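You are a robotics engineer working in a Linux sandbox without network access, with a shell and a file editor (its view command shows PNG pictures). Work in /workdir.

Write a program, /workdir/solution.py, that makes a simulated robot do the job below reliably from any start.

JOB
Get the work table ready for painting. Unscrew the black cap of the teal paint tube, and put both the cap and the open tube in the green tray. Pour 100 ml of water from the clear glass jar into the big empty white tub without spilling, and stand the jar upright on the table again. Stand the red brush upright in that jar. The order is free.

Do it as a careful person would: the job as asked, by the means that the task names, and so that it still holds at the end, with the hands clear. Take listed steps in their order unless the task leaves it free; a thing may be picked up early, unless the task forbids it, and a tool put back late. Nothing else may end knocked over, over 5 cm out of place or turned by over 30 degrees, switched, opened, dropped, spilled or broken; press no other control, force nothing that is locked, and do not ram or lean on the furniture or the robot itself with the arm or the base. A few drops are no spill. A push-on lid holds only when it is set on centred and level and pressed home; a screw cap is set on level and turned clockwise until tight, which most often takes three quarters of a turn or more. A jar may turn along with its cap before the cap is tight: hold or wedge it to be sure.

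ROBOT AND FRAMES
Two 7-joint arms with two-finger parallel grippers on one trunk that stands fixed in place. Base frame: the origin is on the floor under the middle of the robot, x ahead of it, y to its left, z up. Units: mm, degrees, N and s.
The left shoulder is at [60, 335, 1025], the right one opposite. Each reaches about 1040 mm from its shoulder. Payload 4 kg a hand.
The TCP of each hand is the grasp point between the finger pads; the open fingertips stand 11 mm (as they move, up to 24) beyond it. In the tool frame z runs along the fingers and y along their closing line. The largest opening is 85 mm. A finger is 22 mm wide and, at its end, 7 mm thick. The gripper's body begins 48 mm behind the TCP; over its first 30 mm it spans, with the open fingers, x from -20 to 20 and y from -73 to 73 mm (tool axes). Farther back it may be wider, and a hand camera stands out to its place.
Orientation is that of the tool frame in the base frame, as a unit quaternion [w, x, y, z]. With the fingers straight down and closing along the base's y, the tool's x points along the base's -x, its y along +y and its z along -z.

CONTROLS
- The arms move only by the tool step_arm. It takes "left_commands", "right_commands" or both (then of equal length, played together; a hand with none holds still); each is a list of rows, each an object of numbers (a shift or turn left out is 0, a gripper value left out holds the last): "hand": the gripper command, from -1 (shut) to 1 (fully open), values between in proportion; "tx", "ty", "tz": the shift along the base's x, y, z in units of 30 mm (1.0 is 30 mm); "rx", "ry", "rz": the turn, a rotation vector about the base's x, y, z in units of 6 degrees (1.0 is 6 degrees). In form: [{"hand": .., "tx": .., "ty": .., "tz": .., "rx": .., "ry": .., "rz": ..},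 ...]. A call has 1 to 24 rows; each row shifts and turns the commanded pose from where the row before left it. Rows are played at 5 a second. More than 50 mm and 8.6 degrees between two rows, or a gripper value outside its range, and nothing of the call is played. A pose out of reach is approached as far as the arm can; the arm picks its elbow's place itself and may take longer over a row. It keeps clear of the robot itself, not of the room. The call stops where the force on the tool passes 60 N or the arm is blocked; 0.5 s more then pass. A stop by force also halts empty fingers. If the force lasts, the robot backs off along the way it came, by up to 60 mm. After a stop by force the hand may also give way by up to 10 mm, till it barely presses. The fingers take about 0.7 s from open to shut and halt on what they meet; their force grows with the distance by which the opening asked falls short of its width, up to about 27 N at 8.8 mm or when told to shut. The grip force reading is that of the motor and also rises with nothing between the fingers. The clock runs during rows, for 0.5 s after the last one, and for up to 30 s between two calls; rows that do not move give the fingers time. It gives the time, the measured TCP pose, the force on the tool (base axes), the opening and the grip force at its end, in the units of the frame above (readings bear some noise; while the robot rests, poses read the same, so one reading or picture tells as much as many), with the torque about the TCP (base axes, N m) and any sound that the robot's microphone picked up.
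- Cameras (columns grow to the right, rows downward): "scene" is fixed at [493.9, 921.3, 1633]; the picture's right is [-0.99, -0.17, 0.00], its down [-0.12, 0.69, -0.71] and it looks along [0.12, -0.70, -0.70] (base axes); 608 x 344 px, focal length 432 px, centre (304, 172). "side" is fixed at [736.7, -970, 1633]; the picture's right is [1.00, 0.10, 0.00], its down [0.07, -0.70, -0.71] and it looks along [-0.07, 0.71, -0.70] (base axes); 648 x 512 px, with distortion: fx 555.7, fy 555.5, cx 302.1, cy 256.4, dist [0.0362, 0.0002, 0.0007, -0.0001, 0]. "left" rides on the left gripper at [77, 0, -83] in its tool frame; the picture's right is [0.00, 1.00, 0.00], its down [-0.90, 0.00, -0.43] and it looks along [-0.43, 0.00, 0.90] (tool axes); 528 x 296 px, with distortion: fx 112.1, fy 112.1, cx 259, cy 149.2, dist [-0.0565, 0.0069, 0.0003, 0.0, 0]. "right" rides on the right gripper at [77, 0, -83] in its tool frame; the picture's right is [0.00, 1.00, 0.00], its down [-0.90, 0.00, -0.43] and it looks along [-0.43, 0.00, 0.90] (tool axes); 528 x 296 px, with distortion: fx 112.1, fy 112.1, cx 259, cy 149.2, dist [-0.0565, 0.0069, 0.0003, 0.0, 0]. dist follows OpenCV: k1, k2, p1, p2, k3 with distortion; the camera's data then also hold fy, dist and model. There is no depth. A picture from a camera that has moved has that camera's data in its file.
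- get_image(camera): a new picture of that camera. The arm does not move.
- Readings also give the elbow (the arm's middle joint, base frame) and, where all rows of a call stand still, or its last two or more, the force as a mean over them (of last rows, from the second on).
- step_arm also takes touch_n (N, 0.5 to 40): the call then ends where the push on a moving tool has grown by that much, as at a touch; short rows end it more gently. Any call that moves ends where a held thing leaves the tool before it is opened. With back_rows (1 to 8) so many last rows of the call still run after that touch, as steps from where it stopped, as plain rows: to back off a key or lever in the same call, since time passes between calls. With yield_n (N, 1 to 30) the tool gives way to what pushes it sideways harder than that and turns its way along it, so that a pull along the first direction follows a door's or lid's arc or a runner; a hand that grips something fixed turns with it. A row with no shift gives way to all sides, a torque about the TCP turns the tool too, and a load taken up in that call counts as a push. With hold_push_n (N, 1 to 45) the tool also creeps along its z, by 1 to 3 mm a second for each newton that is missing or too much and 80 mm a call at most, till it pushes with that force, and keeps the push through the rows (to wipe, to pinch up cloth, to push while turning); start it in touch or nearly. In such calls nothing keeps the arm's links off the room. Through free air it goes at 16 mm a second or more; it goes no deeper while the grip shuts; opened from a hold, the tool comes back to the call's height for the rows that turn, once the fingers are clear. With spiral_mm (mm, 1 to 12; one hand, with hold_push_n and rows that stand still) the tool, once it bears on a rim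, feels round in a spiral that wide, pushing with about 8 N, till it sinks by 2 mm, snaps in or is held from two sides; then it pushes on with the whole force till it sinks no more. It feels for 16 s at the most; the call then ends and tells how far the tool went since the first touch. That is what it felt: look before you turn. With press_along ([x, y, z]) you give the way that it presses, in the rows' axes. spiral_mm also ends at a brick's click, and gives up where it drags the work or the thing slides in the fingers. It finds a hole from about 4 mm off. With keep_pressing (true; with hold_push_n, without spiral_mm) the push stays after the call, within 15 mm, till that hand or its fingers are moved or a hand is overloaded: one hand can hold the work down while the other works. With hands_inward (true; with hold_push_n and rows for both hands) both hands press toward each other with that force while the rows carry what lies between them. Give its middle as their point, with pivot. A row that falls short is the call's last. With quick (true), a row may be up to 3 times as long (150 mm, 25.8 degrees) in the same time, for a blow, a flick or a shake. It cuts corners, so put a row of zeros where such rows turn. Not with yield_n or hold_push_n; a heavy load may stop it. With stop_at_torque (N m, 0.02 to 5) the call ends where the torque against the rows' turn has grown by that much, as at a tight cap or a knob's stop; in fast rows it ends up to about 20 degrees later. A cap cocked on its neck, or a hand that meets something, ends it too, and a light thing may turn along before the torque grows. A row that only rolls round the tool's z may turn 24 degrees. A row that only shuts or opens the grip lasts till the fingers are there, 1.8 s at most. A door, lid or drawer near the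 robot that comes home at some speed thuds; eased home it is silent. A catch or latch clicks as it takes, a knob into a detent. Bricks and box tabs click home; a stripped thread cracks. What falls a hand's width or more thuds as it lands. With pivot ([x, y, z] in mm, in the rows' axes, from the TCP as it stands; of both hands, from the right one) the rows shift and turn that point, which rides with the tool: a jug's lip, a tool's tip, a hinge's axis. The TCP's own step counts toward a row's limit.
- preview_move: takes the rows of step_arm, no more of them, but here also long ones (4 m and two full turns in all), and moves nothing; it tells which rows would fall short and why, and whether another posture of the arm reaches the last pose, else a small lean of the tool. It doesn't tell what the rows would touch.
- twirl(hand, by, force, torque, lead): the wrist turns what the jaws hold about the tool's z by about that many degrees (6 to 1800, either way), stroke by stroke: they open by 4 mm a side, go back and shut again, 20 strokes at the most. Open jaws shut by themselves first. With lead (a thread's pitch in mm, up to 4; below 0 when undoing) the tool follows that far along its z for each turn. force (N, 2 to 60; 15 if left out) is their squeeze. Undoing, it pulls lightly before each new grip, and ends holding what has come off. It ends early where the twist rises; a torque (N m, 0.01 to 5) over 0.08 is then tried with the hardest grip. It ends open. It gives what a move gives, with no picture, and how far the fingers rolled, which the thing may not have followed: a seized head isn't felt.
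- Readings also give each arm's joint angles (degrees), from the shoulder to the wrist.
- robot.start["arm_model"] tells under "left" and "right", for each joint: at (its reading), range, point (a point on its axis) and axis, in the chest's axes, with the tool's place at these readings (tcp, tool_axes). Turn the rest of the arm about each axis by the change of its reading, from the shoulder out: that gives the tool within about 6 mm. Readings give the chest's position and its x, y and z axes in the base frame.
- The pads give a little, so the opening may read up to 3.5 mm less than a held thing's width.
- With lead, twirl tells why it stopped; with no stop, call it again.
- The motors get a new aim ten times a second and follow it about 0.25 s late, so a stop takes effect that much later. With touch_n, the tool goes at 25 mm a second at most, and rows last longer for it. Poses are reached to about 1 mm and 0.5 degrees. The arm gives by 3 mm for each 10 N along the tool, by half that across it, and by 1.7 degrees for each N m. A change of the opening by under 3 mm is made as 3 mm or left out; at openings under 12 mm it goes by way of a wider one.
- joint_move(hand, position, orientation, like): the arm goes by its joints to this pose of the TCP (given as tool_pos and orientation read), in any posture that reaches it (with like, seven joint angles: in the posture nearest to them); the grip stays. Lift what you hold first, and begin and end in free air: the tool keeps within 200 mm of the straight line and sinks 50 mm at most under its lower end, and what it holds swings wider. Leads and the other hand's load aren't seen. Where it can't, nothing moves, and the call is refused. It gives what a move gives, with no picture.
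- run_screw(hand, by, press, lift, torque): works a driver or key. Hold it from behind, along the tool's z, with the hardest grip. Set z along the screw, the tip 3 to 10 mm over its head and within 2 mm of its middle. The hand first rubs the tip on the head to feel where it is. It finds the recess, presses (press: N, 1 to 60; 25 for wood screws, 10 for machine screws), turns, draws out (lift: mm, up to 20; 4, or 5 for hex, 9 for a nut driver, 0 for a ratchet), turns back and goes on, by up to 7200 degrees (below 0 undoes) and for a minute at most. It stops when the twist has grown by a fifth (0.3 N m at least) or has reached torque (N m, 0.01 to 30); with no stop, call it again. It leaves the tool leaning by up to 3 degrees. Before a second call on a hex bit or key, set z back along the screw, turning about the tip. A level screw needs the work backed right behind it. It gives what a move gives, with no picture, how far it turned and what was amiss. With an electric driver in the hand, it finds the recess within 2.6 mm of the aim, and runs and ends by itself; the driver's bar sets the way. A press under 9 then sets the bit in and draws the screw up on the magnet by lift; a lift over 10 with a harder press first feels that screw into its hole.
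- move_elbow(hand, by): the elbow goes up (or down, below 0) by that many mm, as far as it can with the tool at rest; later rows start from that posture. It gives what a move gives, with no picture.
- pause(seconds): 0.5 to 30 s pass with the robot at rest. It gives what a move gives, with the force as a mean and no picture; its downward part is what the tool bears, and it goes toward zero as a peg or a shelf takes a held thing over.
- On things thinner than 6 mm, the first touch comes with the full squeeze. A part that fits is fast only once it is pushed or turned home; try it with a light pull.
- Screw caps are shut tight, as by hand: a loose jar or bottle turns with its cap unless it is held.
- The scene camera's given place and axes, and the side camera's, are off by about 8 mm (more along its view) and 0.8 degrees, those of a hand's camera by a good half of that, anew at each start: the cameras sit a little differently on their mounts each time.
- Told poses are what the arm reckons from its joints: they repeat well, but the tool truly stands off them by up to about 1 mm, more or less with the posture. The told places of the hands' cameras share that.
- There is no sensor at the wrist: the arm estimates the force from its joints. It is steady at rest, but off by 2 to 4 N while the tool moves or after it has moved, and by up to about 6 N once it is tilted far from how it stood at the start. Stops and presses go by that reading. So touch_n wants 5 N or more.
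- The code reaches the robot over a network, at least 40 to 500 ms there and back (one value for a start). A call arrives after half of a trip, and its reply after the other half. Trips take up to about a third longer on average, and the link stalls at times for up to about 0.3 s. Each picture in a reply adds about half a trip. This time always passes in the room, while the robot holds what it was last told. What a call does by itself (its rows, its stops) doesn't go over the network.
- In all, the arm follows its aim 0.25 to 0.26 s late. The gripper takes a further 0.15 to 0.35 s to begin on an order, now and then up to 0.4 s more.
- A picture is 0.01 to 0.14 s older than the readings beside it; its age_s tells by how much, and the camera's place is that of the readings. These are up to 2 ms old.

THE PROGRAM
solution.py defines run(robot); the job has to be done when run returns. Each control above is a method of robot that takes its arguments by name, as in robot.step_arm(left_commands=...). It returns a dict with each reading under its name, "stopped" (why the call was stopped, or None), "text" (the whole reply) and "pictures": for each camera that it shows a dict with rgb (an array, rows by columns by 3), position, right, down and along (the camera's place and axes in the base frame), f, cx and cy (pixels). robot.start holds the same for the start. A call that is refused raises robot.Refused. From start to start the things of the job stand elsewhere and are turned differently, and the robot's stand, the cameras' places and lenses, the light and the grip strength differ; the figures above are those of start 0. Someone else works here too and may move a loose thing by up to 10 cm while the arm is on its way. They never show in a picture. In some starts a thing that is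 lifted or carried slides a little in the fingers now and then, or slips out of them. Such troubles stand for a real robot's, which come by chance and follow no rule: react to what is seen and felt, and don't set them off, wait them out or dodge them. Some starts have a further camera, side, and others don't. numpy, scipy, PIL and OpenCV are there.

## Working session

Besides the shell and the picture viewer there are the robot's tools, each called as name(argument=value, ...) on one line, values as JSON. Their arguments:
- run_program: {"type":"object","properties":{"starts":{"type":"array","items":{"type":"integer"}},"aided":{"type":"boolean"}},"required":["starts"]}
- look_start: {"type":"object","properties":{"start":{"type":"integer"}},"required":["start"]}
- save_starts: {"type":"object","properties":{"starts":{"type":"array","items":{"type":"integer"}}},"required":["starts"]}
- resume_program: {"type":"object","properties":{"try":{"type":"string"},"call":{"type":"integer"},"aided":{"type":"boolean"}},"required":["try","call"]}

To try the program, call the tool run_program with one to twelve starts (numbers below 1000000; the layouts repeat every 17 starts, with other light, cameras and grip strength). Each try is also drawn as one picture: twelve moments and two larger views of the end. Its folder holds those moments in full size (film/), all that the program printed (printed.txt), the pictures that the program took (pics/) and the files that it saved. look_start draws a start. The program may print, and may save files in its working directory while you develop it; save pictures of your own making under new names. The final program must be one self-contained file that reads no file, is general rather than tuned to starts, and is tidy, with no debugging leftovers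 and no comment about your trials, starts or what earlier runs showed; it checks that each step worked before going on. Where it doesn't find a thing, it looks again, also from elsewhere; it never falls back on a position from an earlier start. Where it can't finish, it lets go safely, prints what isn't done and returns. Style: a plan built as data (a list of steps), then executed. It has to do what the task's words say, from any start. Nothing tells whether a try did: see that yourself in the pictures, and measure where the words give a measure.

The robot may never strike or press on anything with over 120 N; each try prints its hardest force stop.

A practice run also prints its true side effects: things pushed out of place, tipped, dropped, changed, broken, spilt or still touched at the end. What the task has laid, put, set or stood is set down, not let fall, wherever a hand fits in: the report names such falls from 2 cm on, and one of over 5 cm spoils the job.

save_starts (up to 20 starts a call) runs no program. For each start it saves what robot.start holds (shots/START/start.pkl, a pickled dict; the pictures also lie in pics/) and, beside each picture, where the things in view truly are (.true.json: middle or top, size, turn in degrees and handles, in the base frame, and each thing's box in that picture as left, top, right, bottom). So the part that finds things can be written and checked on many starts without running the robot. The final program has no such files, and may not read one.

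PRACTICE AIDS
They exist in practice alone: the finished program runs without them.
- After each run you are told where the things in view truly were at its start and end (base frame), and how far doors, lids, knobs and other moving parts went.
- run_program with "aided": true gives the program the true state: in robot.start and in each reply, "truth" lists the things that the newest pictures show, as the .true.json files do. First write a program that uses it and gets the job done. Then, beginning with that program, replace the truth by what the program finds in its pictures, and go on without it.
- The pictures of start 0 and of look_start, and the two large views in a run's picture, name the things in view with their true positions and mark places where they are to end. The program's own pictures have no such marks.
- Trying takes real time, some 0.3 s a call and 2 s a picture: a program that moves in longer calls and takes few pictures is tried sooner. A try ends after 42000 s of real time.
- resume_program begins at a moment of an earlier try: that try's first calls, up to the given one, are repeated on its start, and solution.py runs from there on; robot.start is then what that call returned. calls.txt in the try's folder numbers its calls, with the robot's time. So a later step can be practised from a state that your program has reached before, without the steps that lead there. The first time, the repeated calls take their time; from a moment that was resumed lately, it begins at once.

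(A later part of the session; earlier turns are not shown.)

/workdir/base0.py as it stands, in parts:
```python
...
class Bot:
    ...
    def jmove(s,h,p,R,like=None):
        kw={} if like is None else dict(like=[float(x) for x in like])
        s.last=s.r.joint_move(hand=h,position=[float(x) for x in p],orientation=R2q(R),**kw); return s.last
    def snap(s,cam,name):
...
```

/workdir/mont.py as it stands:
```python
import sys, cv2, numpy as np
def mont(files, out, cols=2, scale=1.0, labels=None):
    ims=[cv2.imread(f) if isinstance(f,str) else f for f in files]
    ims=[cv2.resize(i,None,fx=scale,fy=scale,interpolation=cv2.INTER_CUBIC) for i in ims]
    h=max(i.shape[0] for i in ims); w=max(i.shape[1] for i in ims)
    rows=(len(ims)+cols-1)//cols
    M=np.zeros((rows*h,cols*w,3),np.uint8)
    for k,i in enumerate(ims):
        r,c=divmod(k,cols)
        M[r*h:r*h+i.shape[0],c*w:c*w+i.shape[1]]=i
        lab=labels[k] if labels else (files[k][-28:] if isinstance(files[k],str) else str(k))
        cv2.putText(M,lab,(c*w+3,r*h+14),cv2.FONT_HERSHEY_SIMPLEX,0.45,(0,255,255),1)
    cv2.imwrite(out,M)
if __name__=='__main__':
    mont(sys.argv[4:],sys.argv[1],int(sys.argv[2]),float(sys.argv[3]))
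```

View /workdir/v/a.png

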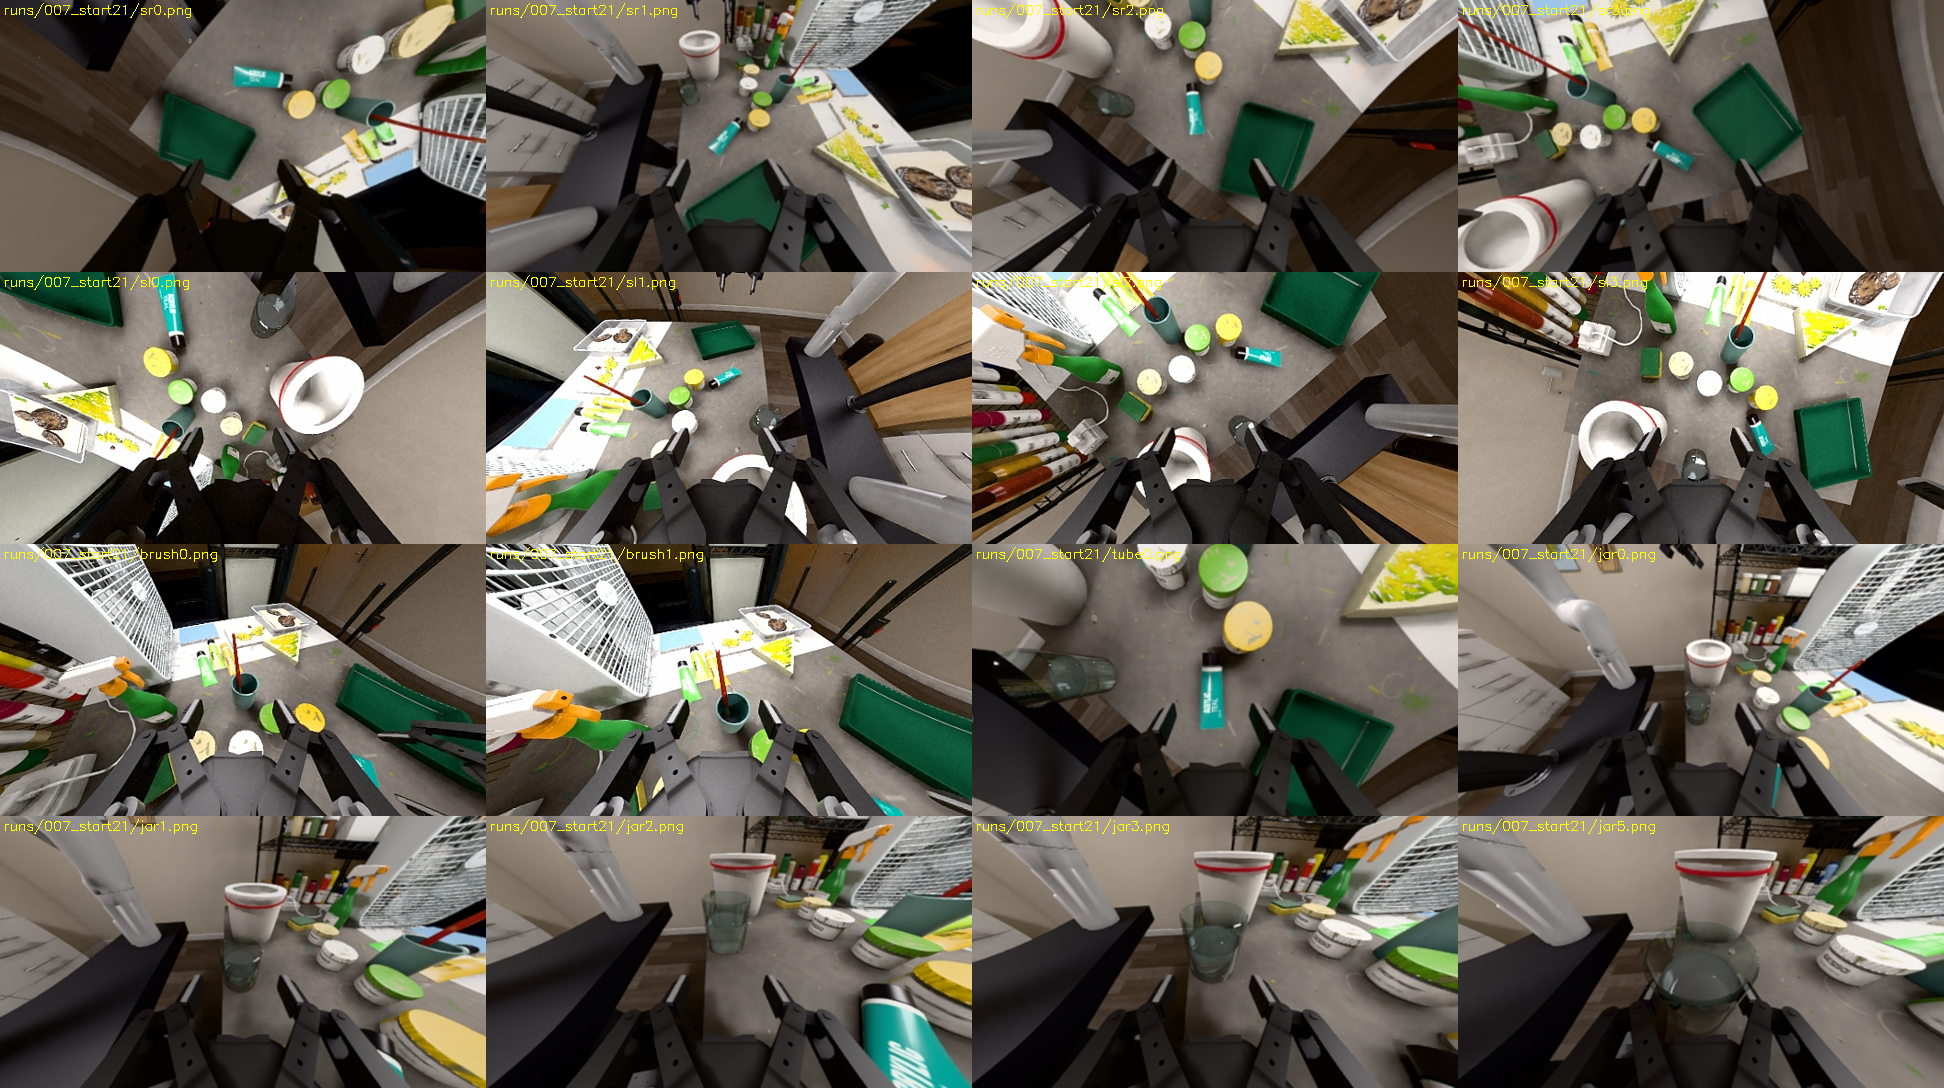

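```bash
cd /workdir
mkdir -p src; cat > src/a_geom.py <<'E'
"""Gets the work table ready for painting: opens the teal tube, pours 100 ml, stands the brush in the jar."""
import cv2
import numpy as np
from scipy.optimize import brentq, least_squares
from scipy.spatial.transform import Rotation

UP = np.array([0.0, 0.0, 1.0])
TABLE = 740.0


def unit(v):
    v = np.asarray(v, float)
    return v / np.linalg.norm(v, axis=-1, keepdims=True)


def turn(axis, degrees):
    return cv2.Rodrigues(unit(axis) * np.radians(degrees))[0]


def level(heading):
    """The level unit vector that points along a heading."""
    return np.array([np.cos(np.radians(heading)), np.sin(np.radians(heading)), 0.0])


def heading_of(v):
    return float(np.degrees(np.arctan2(v[1], v[0])))


def wrap(degrees):
    return (degrees + 180.0) % 360.0 - 180.0


def at(xy, z):
    return np.array([xy[0], xy[1], z], float)


def attitude(heading, tilt):
    """Tool axes: fingers swung up from straight down by tilt towards heading, the camera on that side."""
    return turn(UP, heading) @ turn([0, 1, 0], -tilt) @ np.diag([1.0, -1.0, -1.0])


def ring(centre, radius, angles):
    return centre + radius * np.stack([np.cos(angles), np.sin(angles), 0 * angles], -1)


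E
cat > src/b_view.py <<'E'
# ---------------------------------------------------------------- pictures

class View:
    """A picture of a hand camera, with the camera's model corrected by its mount error."""

    def __init__(self, hand, picture, mount=np.zeros(6)):
        self.hand = hand
        self.rgb = np.asarray(picture["rgb"]).astype(np.float32)
        self.told_place = np.array(picture["position"], float)
        self.told_axes = Rotation.from_matrix(
            np.array([picture["right"], picture["down"], picture["along"]], float).T).as_matrix()
        self.focal = np.array([picture["f"], picture.get("fy", picture["f"])], float)
        self.centre = np.array([picture["cx"], picture["cy"]], float) - 0.5
        self.dist = np.array(picture.get("dist", np.zeros(5)), float)
        self.mount(mount)

    def mount(self, error):
        self.place = self.told_place + self.told_axes @ error[:3]
        self.axes = self.told_axes @ cv2.Rodrigues(np.radians(error[3:]))[0]

    def _distort(self, p):
        k1, k2, p1, p2, k3 = self.dist
        x, y = p[..., 0], p[..., 1]
        r2 = x * x + y * y
        k = 1 + r2 * (k1 + r2 * (k2 + r2 * k3))
        return np.stack([x * k + 2 * p1 * x * y + p2 * (r2 + 2 * x * x),
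                         y * k + p1 * (r2 + 2 * y * y) + 2 * p2 * x * y], -1)

    def project(self, points):
        c = (np.asarray(points, float) - self.place) @ self.axes
        flat = np.clip(c[..., :2] / np.maximum(c[..., 2:], 1e-3), -5, 5)
        return self._distort(flat) * self.focal + self.centre

    def bearings(self, pixels):
        """Unit vectors towards pixels, in the camera's own axes."""
        seen = (np.asarray(pixels, float) - self.centre) / self.focal
        p = seen.copy()
        for _ in range(25):
            p += 0.7 * (seen - self._distort(p))
        return unit(np.concatenate([p, np.ones_like(p[..., :1])], -1))

    def rays(self, pixels):
        return self.bearings(pixels) @ self.axes.T

    def on_plane(self, pixels, z):
        d = self.rays(pixels)
        return self.place + d * ((z - self.place[2]) / np.minimum(d[..., 2], -1e-3))[..., None]

    def inside(self, pixels):
        h, w = self.rgb.shape[:2]
        return (pixels[..., 0] > 2) & (pixels[..., 0] < w - 3) & (pixels[..., 1] > 2) & (pixels[..., 1] < h - 3)

    def free(self, pixels):
        """Whether pixels lie in the picture and clear of the camera's own open gripper."""
        x, y = np.moveaxis((pixels - self.centre) / self.focal, -1, 0)
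        edge = np.interp(np.abs(x), [0.0, 0.17, 0.2, 0.55, 1.0, 1.9], [0.6, 0.6, 0.08, 0.08, 0.35, 1.35])
        return self.inside(pixels) & (y < edge)

    def sample(self, pixels, image=None):
        image = self.rgb if image is None else image
        flat = np.asarray(pixels, np.float32).reshape(-1, 2)
        padded = np.zeros((-(-len(flat) // 1024) * 1024, 2), np.float32)
        padded[:len(flat)] = flat
        values = cv2.remap(image, padded.reshape(-1, 1024, 2), None, cv2.INTER_CUBIC, borderMode=cv2.BORDER_REPLICATE)
        return values.reshape(len(padded), -1)[:len(flat)].reshape(pixels.shape[:-1] + image.shape[2:])


class Plan:
    """A grid on the table; pictures are laid on it as seen from above."""

    def __init__(self, low, high, step):
        self.low, self.step = np.array(low, float), step
        self.xy = np.stack(np.meshgrid(np.arange(low[0], high[0], step), np.arange(low[1], high[1], step)), -1)

    def points(self, z):
        return np.concatenate([self.xy, np.full_like(self.xy[..., :1], z)], -1)

    def place(self, cells):
        return self.low + self.step * np.asarray(cells, float)

    def lay(self, view, z, steepest=65.0):
        """The picture on the plane at height z, and the cells that it shows well."""
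        points = self.points(z)
        pixels = view.project(points)
        steep = unit(view.place - points)[..., 2] > np.cos(np.radians(steepest))
        return view.sample(pixels), view.free(pixels) & steep


def peak(values, k):
    """The place of a maximum between samples."""
    a, b, c = values[k - 1], values[k], values[k + 1]
    return k + 0.5 * (a - c) / min(a - 2 * b + c, -1e-9)


def matches(views):
    """Spots on the table that two views share: (view, view, pixel, pixel)."""
    plan, half, reach = Plan((330, -620), (1150, 620), 2.5), 7, 14
    laid = []
    for view in views:
        image, good = plan.lay(view, TABLE + 15, 58.0)
        image = cv2.GaussianBlur(image, (0, 0), 0.8)
        laid.append((image, cv2.erode(good.astype(np.uint8), np.ones((2 * half + 1,) * 2), borderValue=0)))
    found = []
    for i, (first, good_first) in enumerate(laid):
        grey = np.sqrt(np.maximum(first.mean(2), 1))
        corners = cv2.goodFeaturesToTrack(grey, 160, 0.002, 6, mask=good_first, blockSize=7)
        for x, y in ([] if corners is None else corners[:, 0].astype(int)):
            patch = first[y - half:y + half + 1, x - half:x + half + 1]
            x0, y0 = max(x - half - reach, 0), max(y - half - reach, 0)
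            for j, (second, good_second) in enumerate(laid):
                if j == i or not good_second[y, x]:
                    continue
                score = cv2.matchTemplate(second[y0:y + half + reach + 1, x0:x + half + reach + 1], patch,
                                          cv2.TM_CCOEFF_NORMED)
                v, u = np.unravel_index(score.argmax(), score.shape)
                if score[v, u] < 0.85 or not (0 < u < score.shape[1] - 1 and 0 < v < score.shape[0] - 1):
                    continue
                other = (x0 + half + peak(score[v], u), y0 + half + peak(score[:, u], v))
                found.append((i, j, views[i].project(at(plan.place((x, y)), TABLE + 15)),
                              views[j].project(at(plan.place(other), TABLE + 15))))
    return found


def calibrate(views):
    """Finds how each hand camera really sits on its mount: rays to the same spot have to meet."""
    hands = sorted({view.hand for view in views})
    found = matches(views)
    errors = np.zeros(6 * len(hands))
    if found:
        first, second = (np.array([m[k] for m in found]) for k in (0, 1))
        seen = [np.array([m[2 + k] for m in found]) for k in (0, 1)]
        bearings = [np.zeros((len(found), 3)), np.zeros((len(found), 3))]
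        for n, view in enumerate(views):
            for k, index in enumerate((first, second)):
                if (index == n).any():
                    bearings[k][index == n] = view.bearings(seen[k][index == n])

        def misses(errors):
            for view in views:
                view.mount(errors.reshape(-1, 6)[hands.index(view.hand)])
            places, axes = np.array([v.place for v in views]), np.array([v.axes for v in views])
            a = np.einsum("nij,nj->ni", axes[first], bearings[0])
            b = np.einsum("nij,nj->ni", axes[second], bearings[1])
            base = places[second] - places[first]
            normal = np.cross(base, a), np.cross(base, b)
            spread = np.sqrt((normal[0] ** 2).sum(1) + (normal[1] ** 2).sum(1))
            return np.r_[112 * (normal[0] * b).sum(1) / spread, 0.3 * errors / np.tile([5, 5, 5, .5, .5, .5], len(hands))]

        for scale in (1.5, 0.6, 0.3):
            errors = least_squares(misses, errors, loss="cauchy", f_scale=scale, x_scale=np.tile([5, 5, 5, 1, 1, 1], len(hands))).x
        agreeing = int((np.abs(misses(errors)[:len(found)]) < 0.5).sum())
    else:
        agreeing = 0
    return dict(zip(hands, errors.reshape(-1, 6))), agreeing


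E
cat > dev.py <<'E'
import glob, pickle, time, json, os, sys
exec(''.join(open(f).read() for f in sorted(glob.glob('/workdir/src/*.py'))))
np.set_printoptions(precision=2, suppress=True, linewidth=170)
from mont import mont
def load(run,name,mounts=None):
    d=pickle.load(open(f'{run}/{name}.pkl','rb'))
    rd=d['read']; pos=np.array(d['pic']['position'])
    h=min(('left','right'),key=lambda h:np.linalg.norm(pos-rd[h+'_tool_pos']))
    v=View(h,d['pic'],np.zeros(6) if mounts is None else mounts[h]); v.read=rd; v.truth={t['name']:t for t in d.get('truth') or []}
    q=rd[h+'_orientation']; v.tool=(np.array(rd[h+'_tool_pos']),Rotation.from_quat([q[1],q[2],q[3],q[0]]).as_matrix())
    return v
SURV=['sr0','sr1','sr2','sr3','sl0','sl1','sl2','sl3']
def bgr(v,g=1.0): return (255*(np.clip(v.rgb[...,::-1],0,255)/255)**g).astype(np.uint8)
def zoom(v,c,r,k,curves=(),g=1.0):
    x,y=int(c[0]),int(c[1]); rx,ry=(r,r) if np.isscalar(r) else r
    im=cv2.copyMakeBorder(bgr(v,g),300,300,300,300,cv2.BORDER_CONSTANT)[y-ry+300:y+ry+300,x-rx+300:x+rx+300]
    im=cv2.resize(im,None,fx=k,fy=k,interpolation=cv2.INTER_CUBIC)
    cols=[(0,0,255),(0,255,0),(255,128,0),(0,255,255),(255,0,255)]
    for n,px in enumerate(curves):
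        for p in np.reshape(px,(-1,2)):
            q=(p-[x-rx,y-ry]+0.5)*k-0.5
            if np.isfinite(q).all() and abs(q).max()<5000: cv2.circle(im,(int(round(q[0])),int(round(q[1]))),1,cols[n%5],-1)
    return im
E
cat > t2.py <<'E'
from dev import *
ims=[]
for run in sorted(glob.glob('runs/007*')):
    vs=[load(run,n) for n in SURV]; t=time.time()
    m,n=calibrate(vs); print(run,n,m,round(time.time()-t,1))
    pickle.dump(m,open(run+'/mounts.pk','wb'))
    for h in('left','right'):
        m2,n2=calibrate([load(run,n) for n in SURV if n[1]==h[0]]); print('    ',n2,m2)
    for n in('sl2','sr2'):
        v=load(run,n,m); p,R=v.tool
        pts=np.array([[x,s*42.5,z] for s in(-1,1) for x,z in[(11,11),(-11,11),(11,-26),(11,0)]]+[[0,0,0]])
        ims.append(zoom(v,(259,190),(80,45),3,[v.project(p+pts@R.T)],0.6))
mont(ims,'v/a.png',4)
E
python3 t2.py
```

```text
runs/007_start0 2263 {'left': array([-3.39,  1.3 , -8.83,  0.26,  0.09, -0.17]), 'right': array([ 1.41, -2.21,  2.01,  0.5 , -0.05,  0.02])} 3.6
     867 {'left': array([-3.64,  2.01, -5.66,  0.32,  0.11,  0.19])}
     938 {'right': array([ 1.59, -2.55,  1.8 ,  0.48, -0.06,  0.12])}
runs/007_start20 2265 {'left': array([ 0.37,  2.7 , -0.71, -0.11,  0.1 , -0.12]), 'right': array([ 0.48,  1.37, -0.44, -0.03,  0.03,  0.53])} 3.5
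     864 {'left': array([ 0.67,  2.07,  0.5 , -0.15,  0.06, -0.33])}
     1076 {'right': array([ 0.29,  1.77, -1.49, -0.  ,  0.03,  0.45])}
runs/007_start21 2332 {'left': array([-1.09,  0.62, -6.83,  0.05,  0.42, -0.27]), 'right': array([-2.34, -4.58,  0.19, -0.56, -0.15, -0.02])} 3.1
     797 {'left': array([-0.92, -0.1 , -4.23, -0.01,  0.38, -0.37])}
     1087 {'right': array([-2.51, -4.18, -0.73, -0.52, -0.14, -0.09])}
runs/007_start23 2322 {'left': array([-0.11,  4.5 , 17.2 ,  0.04, -0.34,  0.39]), 'right': array([ 1.67,  1.38, 13.65,  0.45, -0.2 ,  0.2 ])} 3.3
     937 {'left': array([ 0.26,  5.29, 19.28,  0.17, -0.39,  0.59])}
     978 {'right': array([ 2.1 ,  1.12, 13.32,  0.42, -0.23,  0.25])}
runs/007_start27 2287 {'left': array([-2.6 ,  0.11, -3.35, -0.09, -0.4 ,  0.19]), 'right': array([ 1.63,  4.69,  3.92, -0.16, -0.09, -0.07])} 3.4
     864 {'left': array([-2.58, -0.05, -2.91, -0.1 , -0.42,  0.12])}
     1066 {'right': array([ 1.46,  5.11,  4.9 , -0.12, -0.06, -0.22])}
runs/007_start30 2467 {'left': array([ 2.99, -0.75, -2.21, -0.09, -0.33, -0.09]), 'right': array([ 6.04, -0.87, -7.49,  0.24, -0.32, -0.35])} 3.4
     882 {'left': array([ 2.81, -0.49, -2.29, -0.07, -0.32,  0.03])}
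     1062 {'right': array([ 6.07, -0.6 , -6.17,  0.28, -0.32, -0.47])}
```

View /workdir/v/a.png

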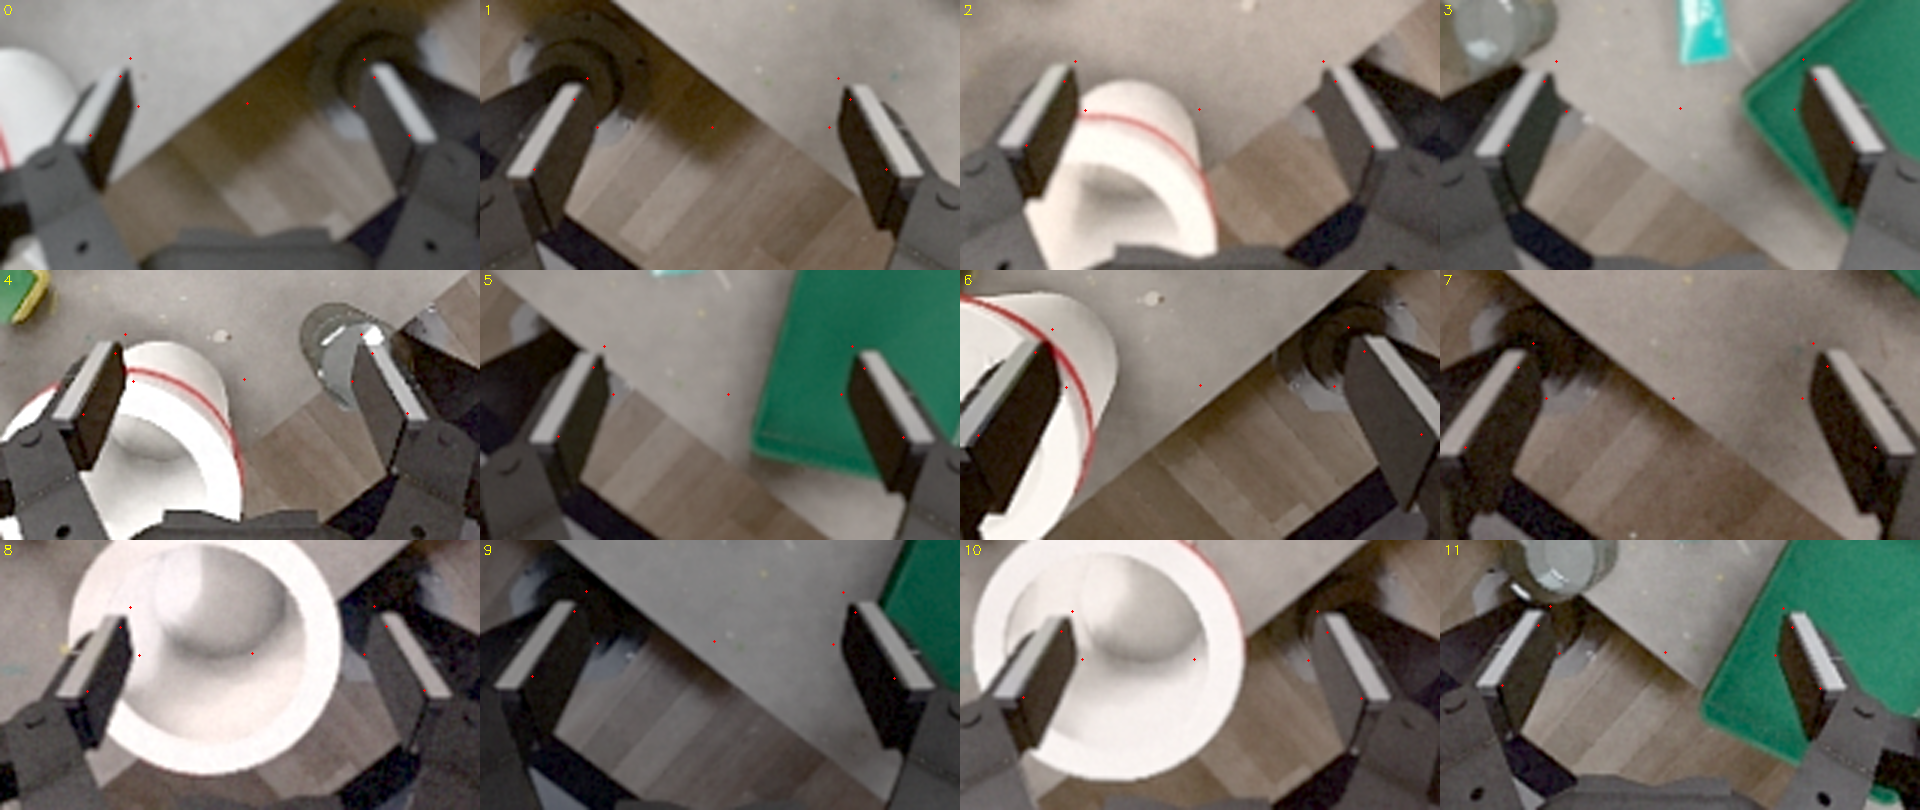

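```bash
cd /workdir; python3 - <<'E'
s=open('src/b_view.py').read()
i=s.index('def calibrate')
s=s[:i]+'''def calibrate(views):
    """Finds how each hand camera really sits on its mount: rays to the same spot have to meet, most on the table."""
    found = matches(views)
    errors, usual = np.zeros(12), np.tile([4, 4, 8, 0.5, 0.5, 0.5], 2)
    if len(found) < 100:
        return dict(zip(HANDS, errors.reshape(2, 6))), 0
    index = np.array([m[:2] for m in found])
    bearings = np.array([m[2:] for m in found])
    bearings = np.concatenate([bearings, bearings[..., :1]], -1)
    for n, view in enumerate(views):
        bearings[index == n] = view.bearings(bearings[index == n][:, :2])

    def meeting(errors):
        """Per match: by how many pixels the rays miss, the height at which they meet, and its pixels per mm."""
        for view in views:
            view.mount(errors.reshape(2, 6)[HANDS.index(view.hand)])
        places = np.array([v.place for v in views])[index]
        a, b = np.einsum("nkij,nkj->kni", np.array([v.axes for v in views])[index], bearings)
        base, normal = places[:, 1] - places[:, 0], np.cross(a, b)
        spread = np.hypot(np.linalg.norm(np.cross(base, a), axis=1), np.linalg.norm(np.cross(base, b), axis=1))
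        sine = np.linalg.norm(normal, axis=1) + 1e-6
        height = places[:, 0, 2] + a[:, 2] * (np.cross(base, b) * normal).sum(1) / sine ** 2
        focal = views[0].focal[0]
        return -focal * (base * normal).sum(1) / spread, height, focal * sine / 450

    def residuals(errors, on_table):
        miss, height, gain = meeting(errors)
        return np.r_[miss, ((height - TABLE) * gain)[on_table], 0.3 * errors / usual]

    on_table = np.zeros(len(found), bool)
    for scale, band in ((1.5, 0), (0.5, 7), (0.3, 4), (0.25, 3), (0.25, 0)):
        errors = least_squares(residuals, errors, loss="cauchy", f_scale=scale, x_scale=usual, args=(on_table,)).x
        miss, height, gain = meeting(errors)
        on_table = (np.abs(height - TABLE) < band) & (np.abs(miss) < 0.6) & (gain > 0.06)
    return dict(zip(HANDS, errors.reshape(2, 6))), int((np.abs(miss) < 0.5).sum())


'''
open('src/b_view.py','w').write(s)
s=open('src/a_geom.py').read().replace('TABLE = 740.0\n','HANDS = ("left", "right")\nTABLE = 740.0\n'); open('src/a_geom.py','w').write(s)
E
cat > t2.py <<'E'
from dev import *
ims=[]
for run in sorted(glob.glob('runs/007*')):
    vs=[load(run,n) for n in SURV]; t=time.time()
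    m,n=calibrate(vs); print(run,n,m,round(time.time()-t,1))
    pickle.dump(m,open(run+'/mounts.pk','wb'))
    for h in('left','right'):
        m2,n2=calibrate([load(run,n) for n in SURV if n[1]==h[0]]); print('    ',n2,m2[h])
    hs=[]
    for i,j,a,b in matches(vs):
        A,B=vs[i].rays(a),vs[j].rays(b); base=vs[j].place-vs[i].place; nrm=np.cross(A,B)
        if np.linalg.norm(nrm)>0.3 and abs(base@unit(nrm))<1.5: hs.append(vs[i].place[2]+A[2]*(np.cross(base,B)@nrm)/(nrm@nrm))
    print('    ',np.histogram(hs,np.arange(730.5,752))[0],np.histogram(hs,np.arange(787.5,803))[0])
    # grey pad strips: centroid intersected with tool plane x=11
    for n in('sl2','sr2'):
        v=load(run,n,m); p,R=v.tool
        g=np.stack(np.meshgrid(np.arange(-60,60,.25),np.arange(15,-40,-.25)),-1)
        P=p+11*R[:,0]+g[...,:1]*R[:,1]+g[...,1:]*R[:,2]
        im=np.clip(v.sample(v.project(P))[...,::-1],0,255).astype(np.uint8).copy()
        for y in(-49,-42.5,42.5,49): cv2.line(im,(int((y+60)*4),0),(int((y+60)*4),220),(0,0,255),1)
        for z in(8,-29): cv2.line(im,(0,int((15-z)*4)),(480,int((15-z)*4)),(0,0,255),1)
        ims.append(im)
mont(ims,'v/a.png',4)
E
python3 t2.py
```

```text
runs/007_start0 2254 {'left': array([-3.21,  1.13, -7.73,  0.25,  0.06, -0.15]), 'right': array([ 1.38, -2.27,  3.06,  0.49, -0.04,  0.02])} 3.7
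     868 [-3.64  1.92 -6.24  0.31  0.11  0.17]
     938 [ 1.56 -2.57  1.75  0.48 -0.06  0.13]
     [ 0  5  2  3  3  2  8  2 12 26 28 11  6  9 14 15  9 17 16 15 18] [0 0 1 1 0 0 0 0 0 0 0 0 0 0 0]
runs/007_start20 2265 {'left': array([ 0.34,  2.58, -0.44, -0.13,  0.1 , -0.12]), 'right': array([ 0.41,  1.33, -0.37, -0.04,  0.04,  0.52])} 3.6
     864 [ 0.69  2.06  0.54 -0.15  0.05 -0.33]
     1076 [ 0.3   1.7  -1.81 -0.01  0.03  0.46]
     [ 0  0  1  2  2  1  5  6 13 14  8  6  4  8  5  9  5  3  4  6  1] [0 2 2 0 0 0 0 0 0 0 0 0 0 0 0]
runs/007_start21 2327 {'left': array([-1.07,  0.47, -6.61,  0.03,  0.42, -0.27]), 'right': array([-2.33, -4.6 ,  0.47, -0.56, -0.15, -0.02])} 3.3
     797 [-0.89 -0.12 -4.49 -0.01  0.38 -0.38]
     1086 [-2.52 -4.16 -0.58 -0.52 -0.14 -0.09]
     [ 0  0  0  1  2  1  4 10 18 35 23 11 18 18 18 15  7  0  6  4  0] [0 0 1 1 1 0 0 0 0 0 0 0 0 0 0]
runs/007_start23 2327 {'left': array([-0.03,  4.35, 17.84,  0.03, -0.35,  0.4 ]), 'right': array([ 1.73,  1.27, 14.29,  0.44, -0.2 ,  0.18])} 3.7
     936 [ 0.26  5.29 19.35  0.17 -0.39  0.6 ]
     978 [ 2.1   1.04 13.21  0.41 -0.23  0.25]
     [ 5  2  1  0  2  2  3  5  9 22 17 18  7 10  9 18 15 14  8 10  7] [0 0 0 0 0 0 0 0 0 0 0 0 0 0 0]
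runs/007_start27 2280 {'left': array([-2.53, -0.06, -2.78, -0.11, -0.41,  0.18]), 'right': array([ 1.62,  4.73,  4.23, -0.15, -0.08, -0.08])} 3.7
     863 [-2.57 -0.05 -3.01 -0.09 -0.42  0.11]
     1067 [ 1.47  5.12  4.77 -0.12 -0.06 -0.21]
     [ 0  2  1  2  5  7 10  6 10 16 10 15 15 12 12  8  7  6  4  2  3] [1 3 1 0 0 0 0 0 0 0 0 0 0 0 0]
runs/007_start30 2462 {'left': array([ 3.05, -0.81, -1.65, -0.1 , -0.34, -0.09]), 'right': array([ 6.01, -0.85, -6.92,  0.24, -0.32, -0.36])} 3.7
     879 [ 2.88 -0.5  -2.47 -0.07 -0.32  0.02]
     1061 [ 6.07 -0.67 -6.31  0.27 -0.32 -0.46]
     [ 2  3  1  2  3  1  6  8 17 24 18  6  8 10 19 15 10 12 22  5  5] [2 0 0 0 0 0 0 0 0 0 0 0 0 0 0]
```

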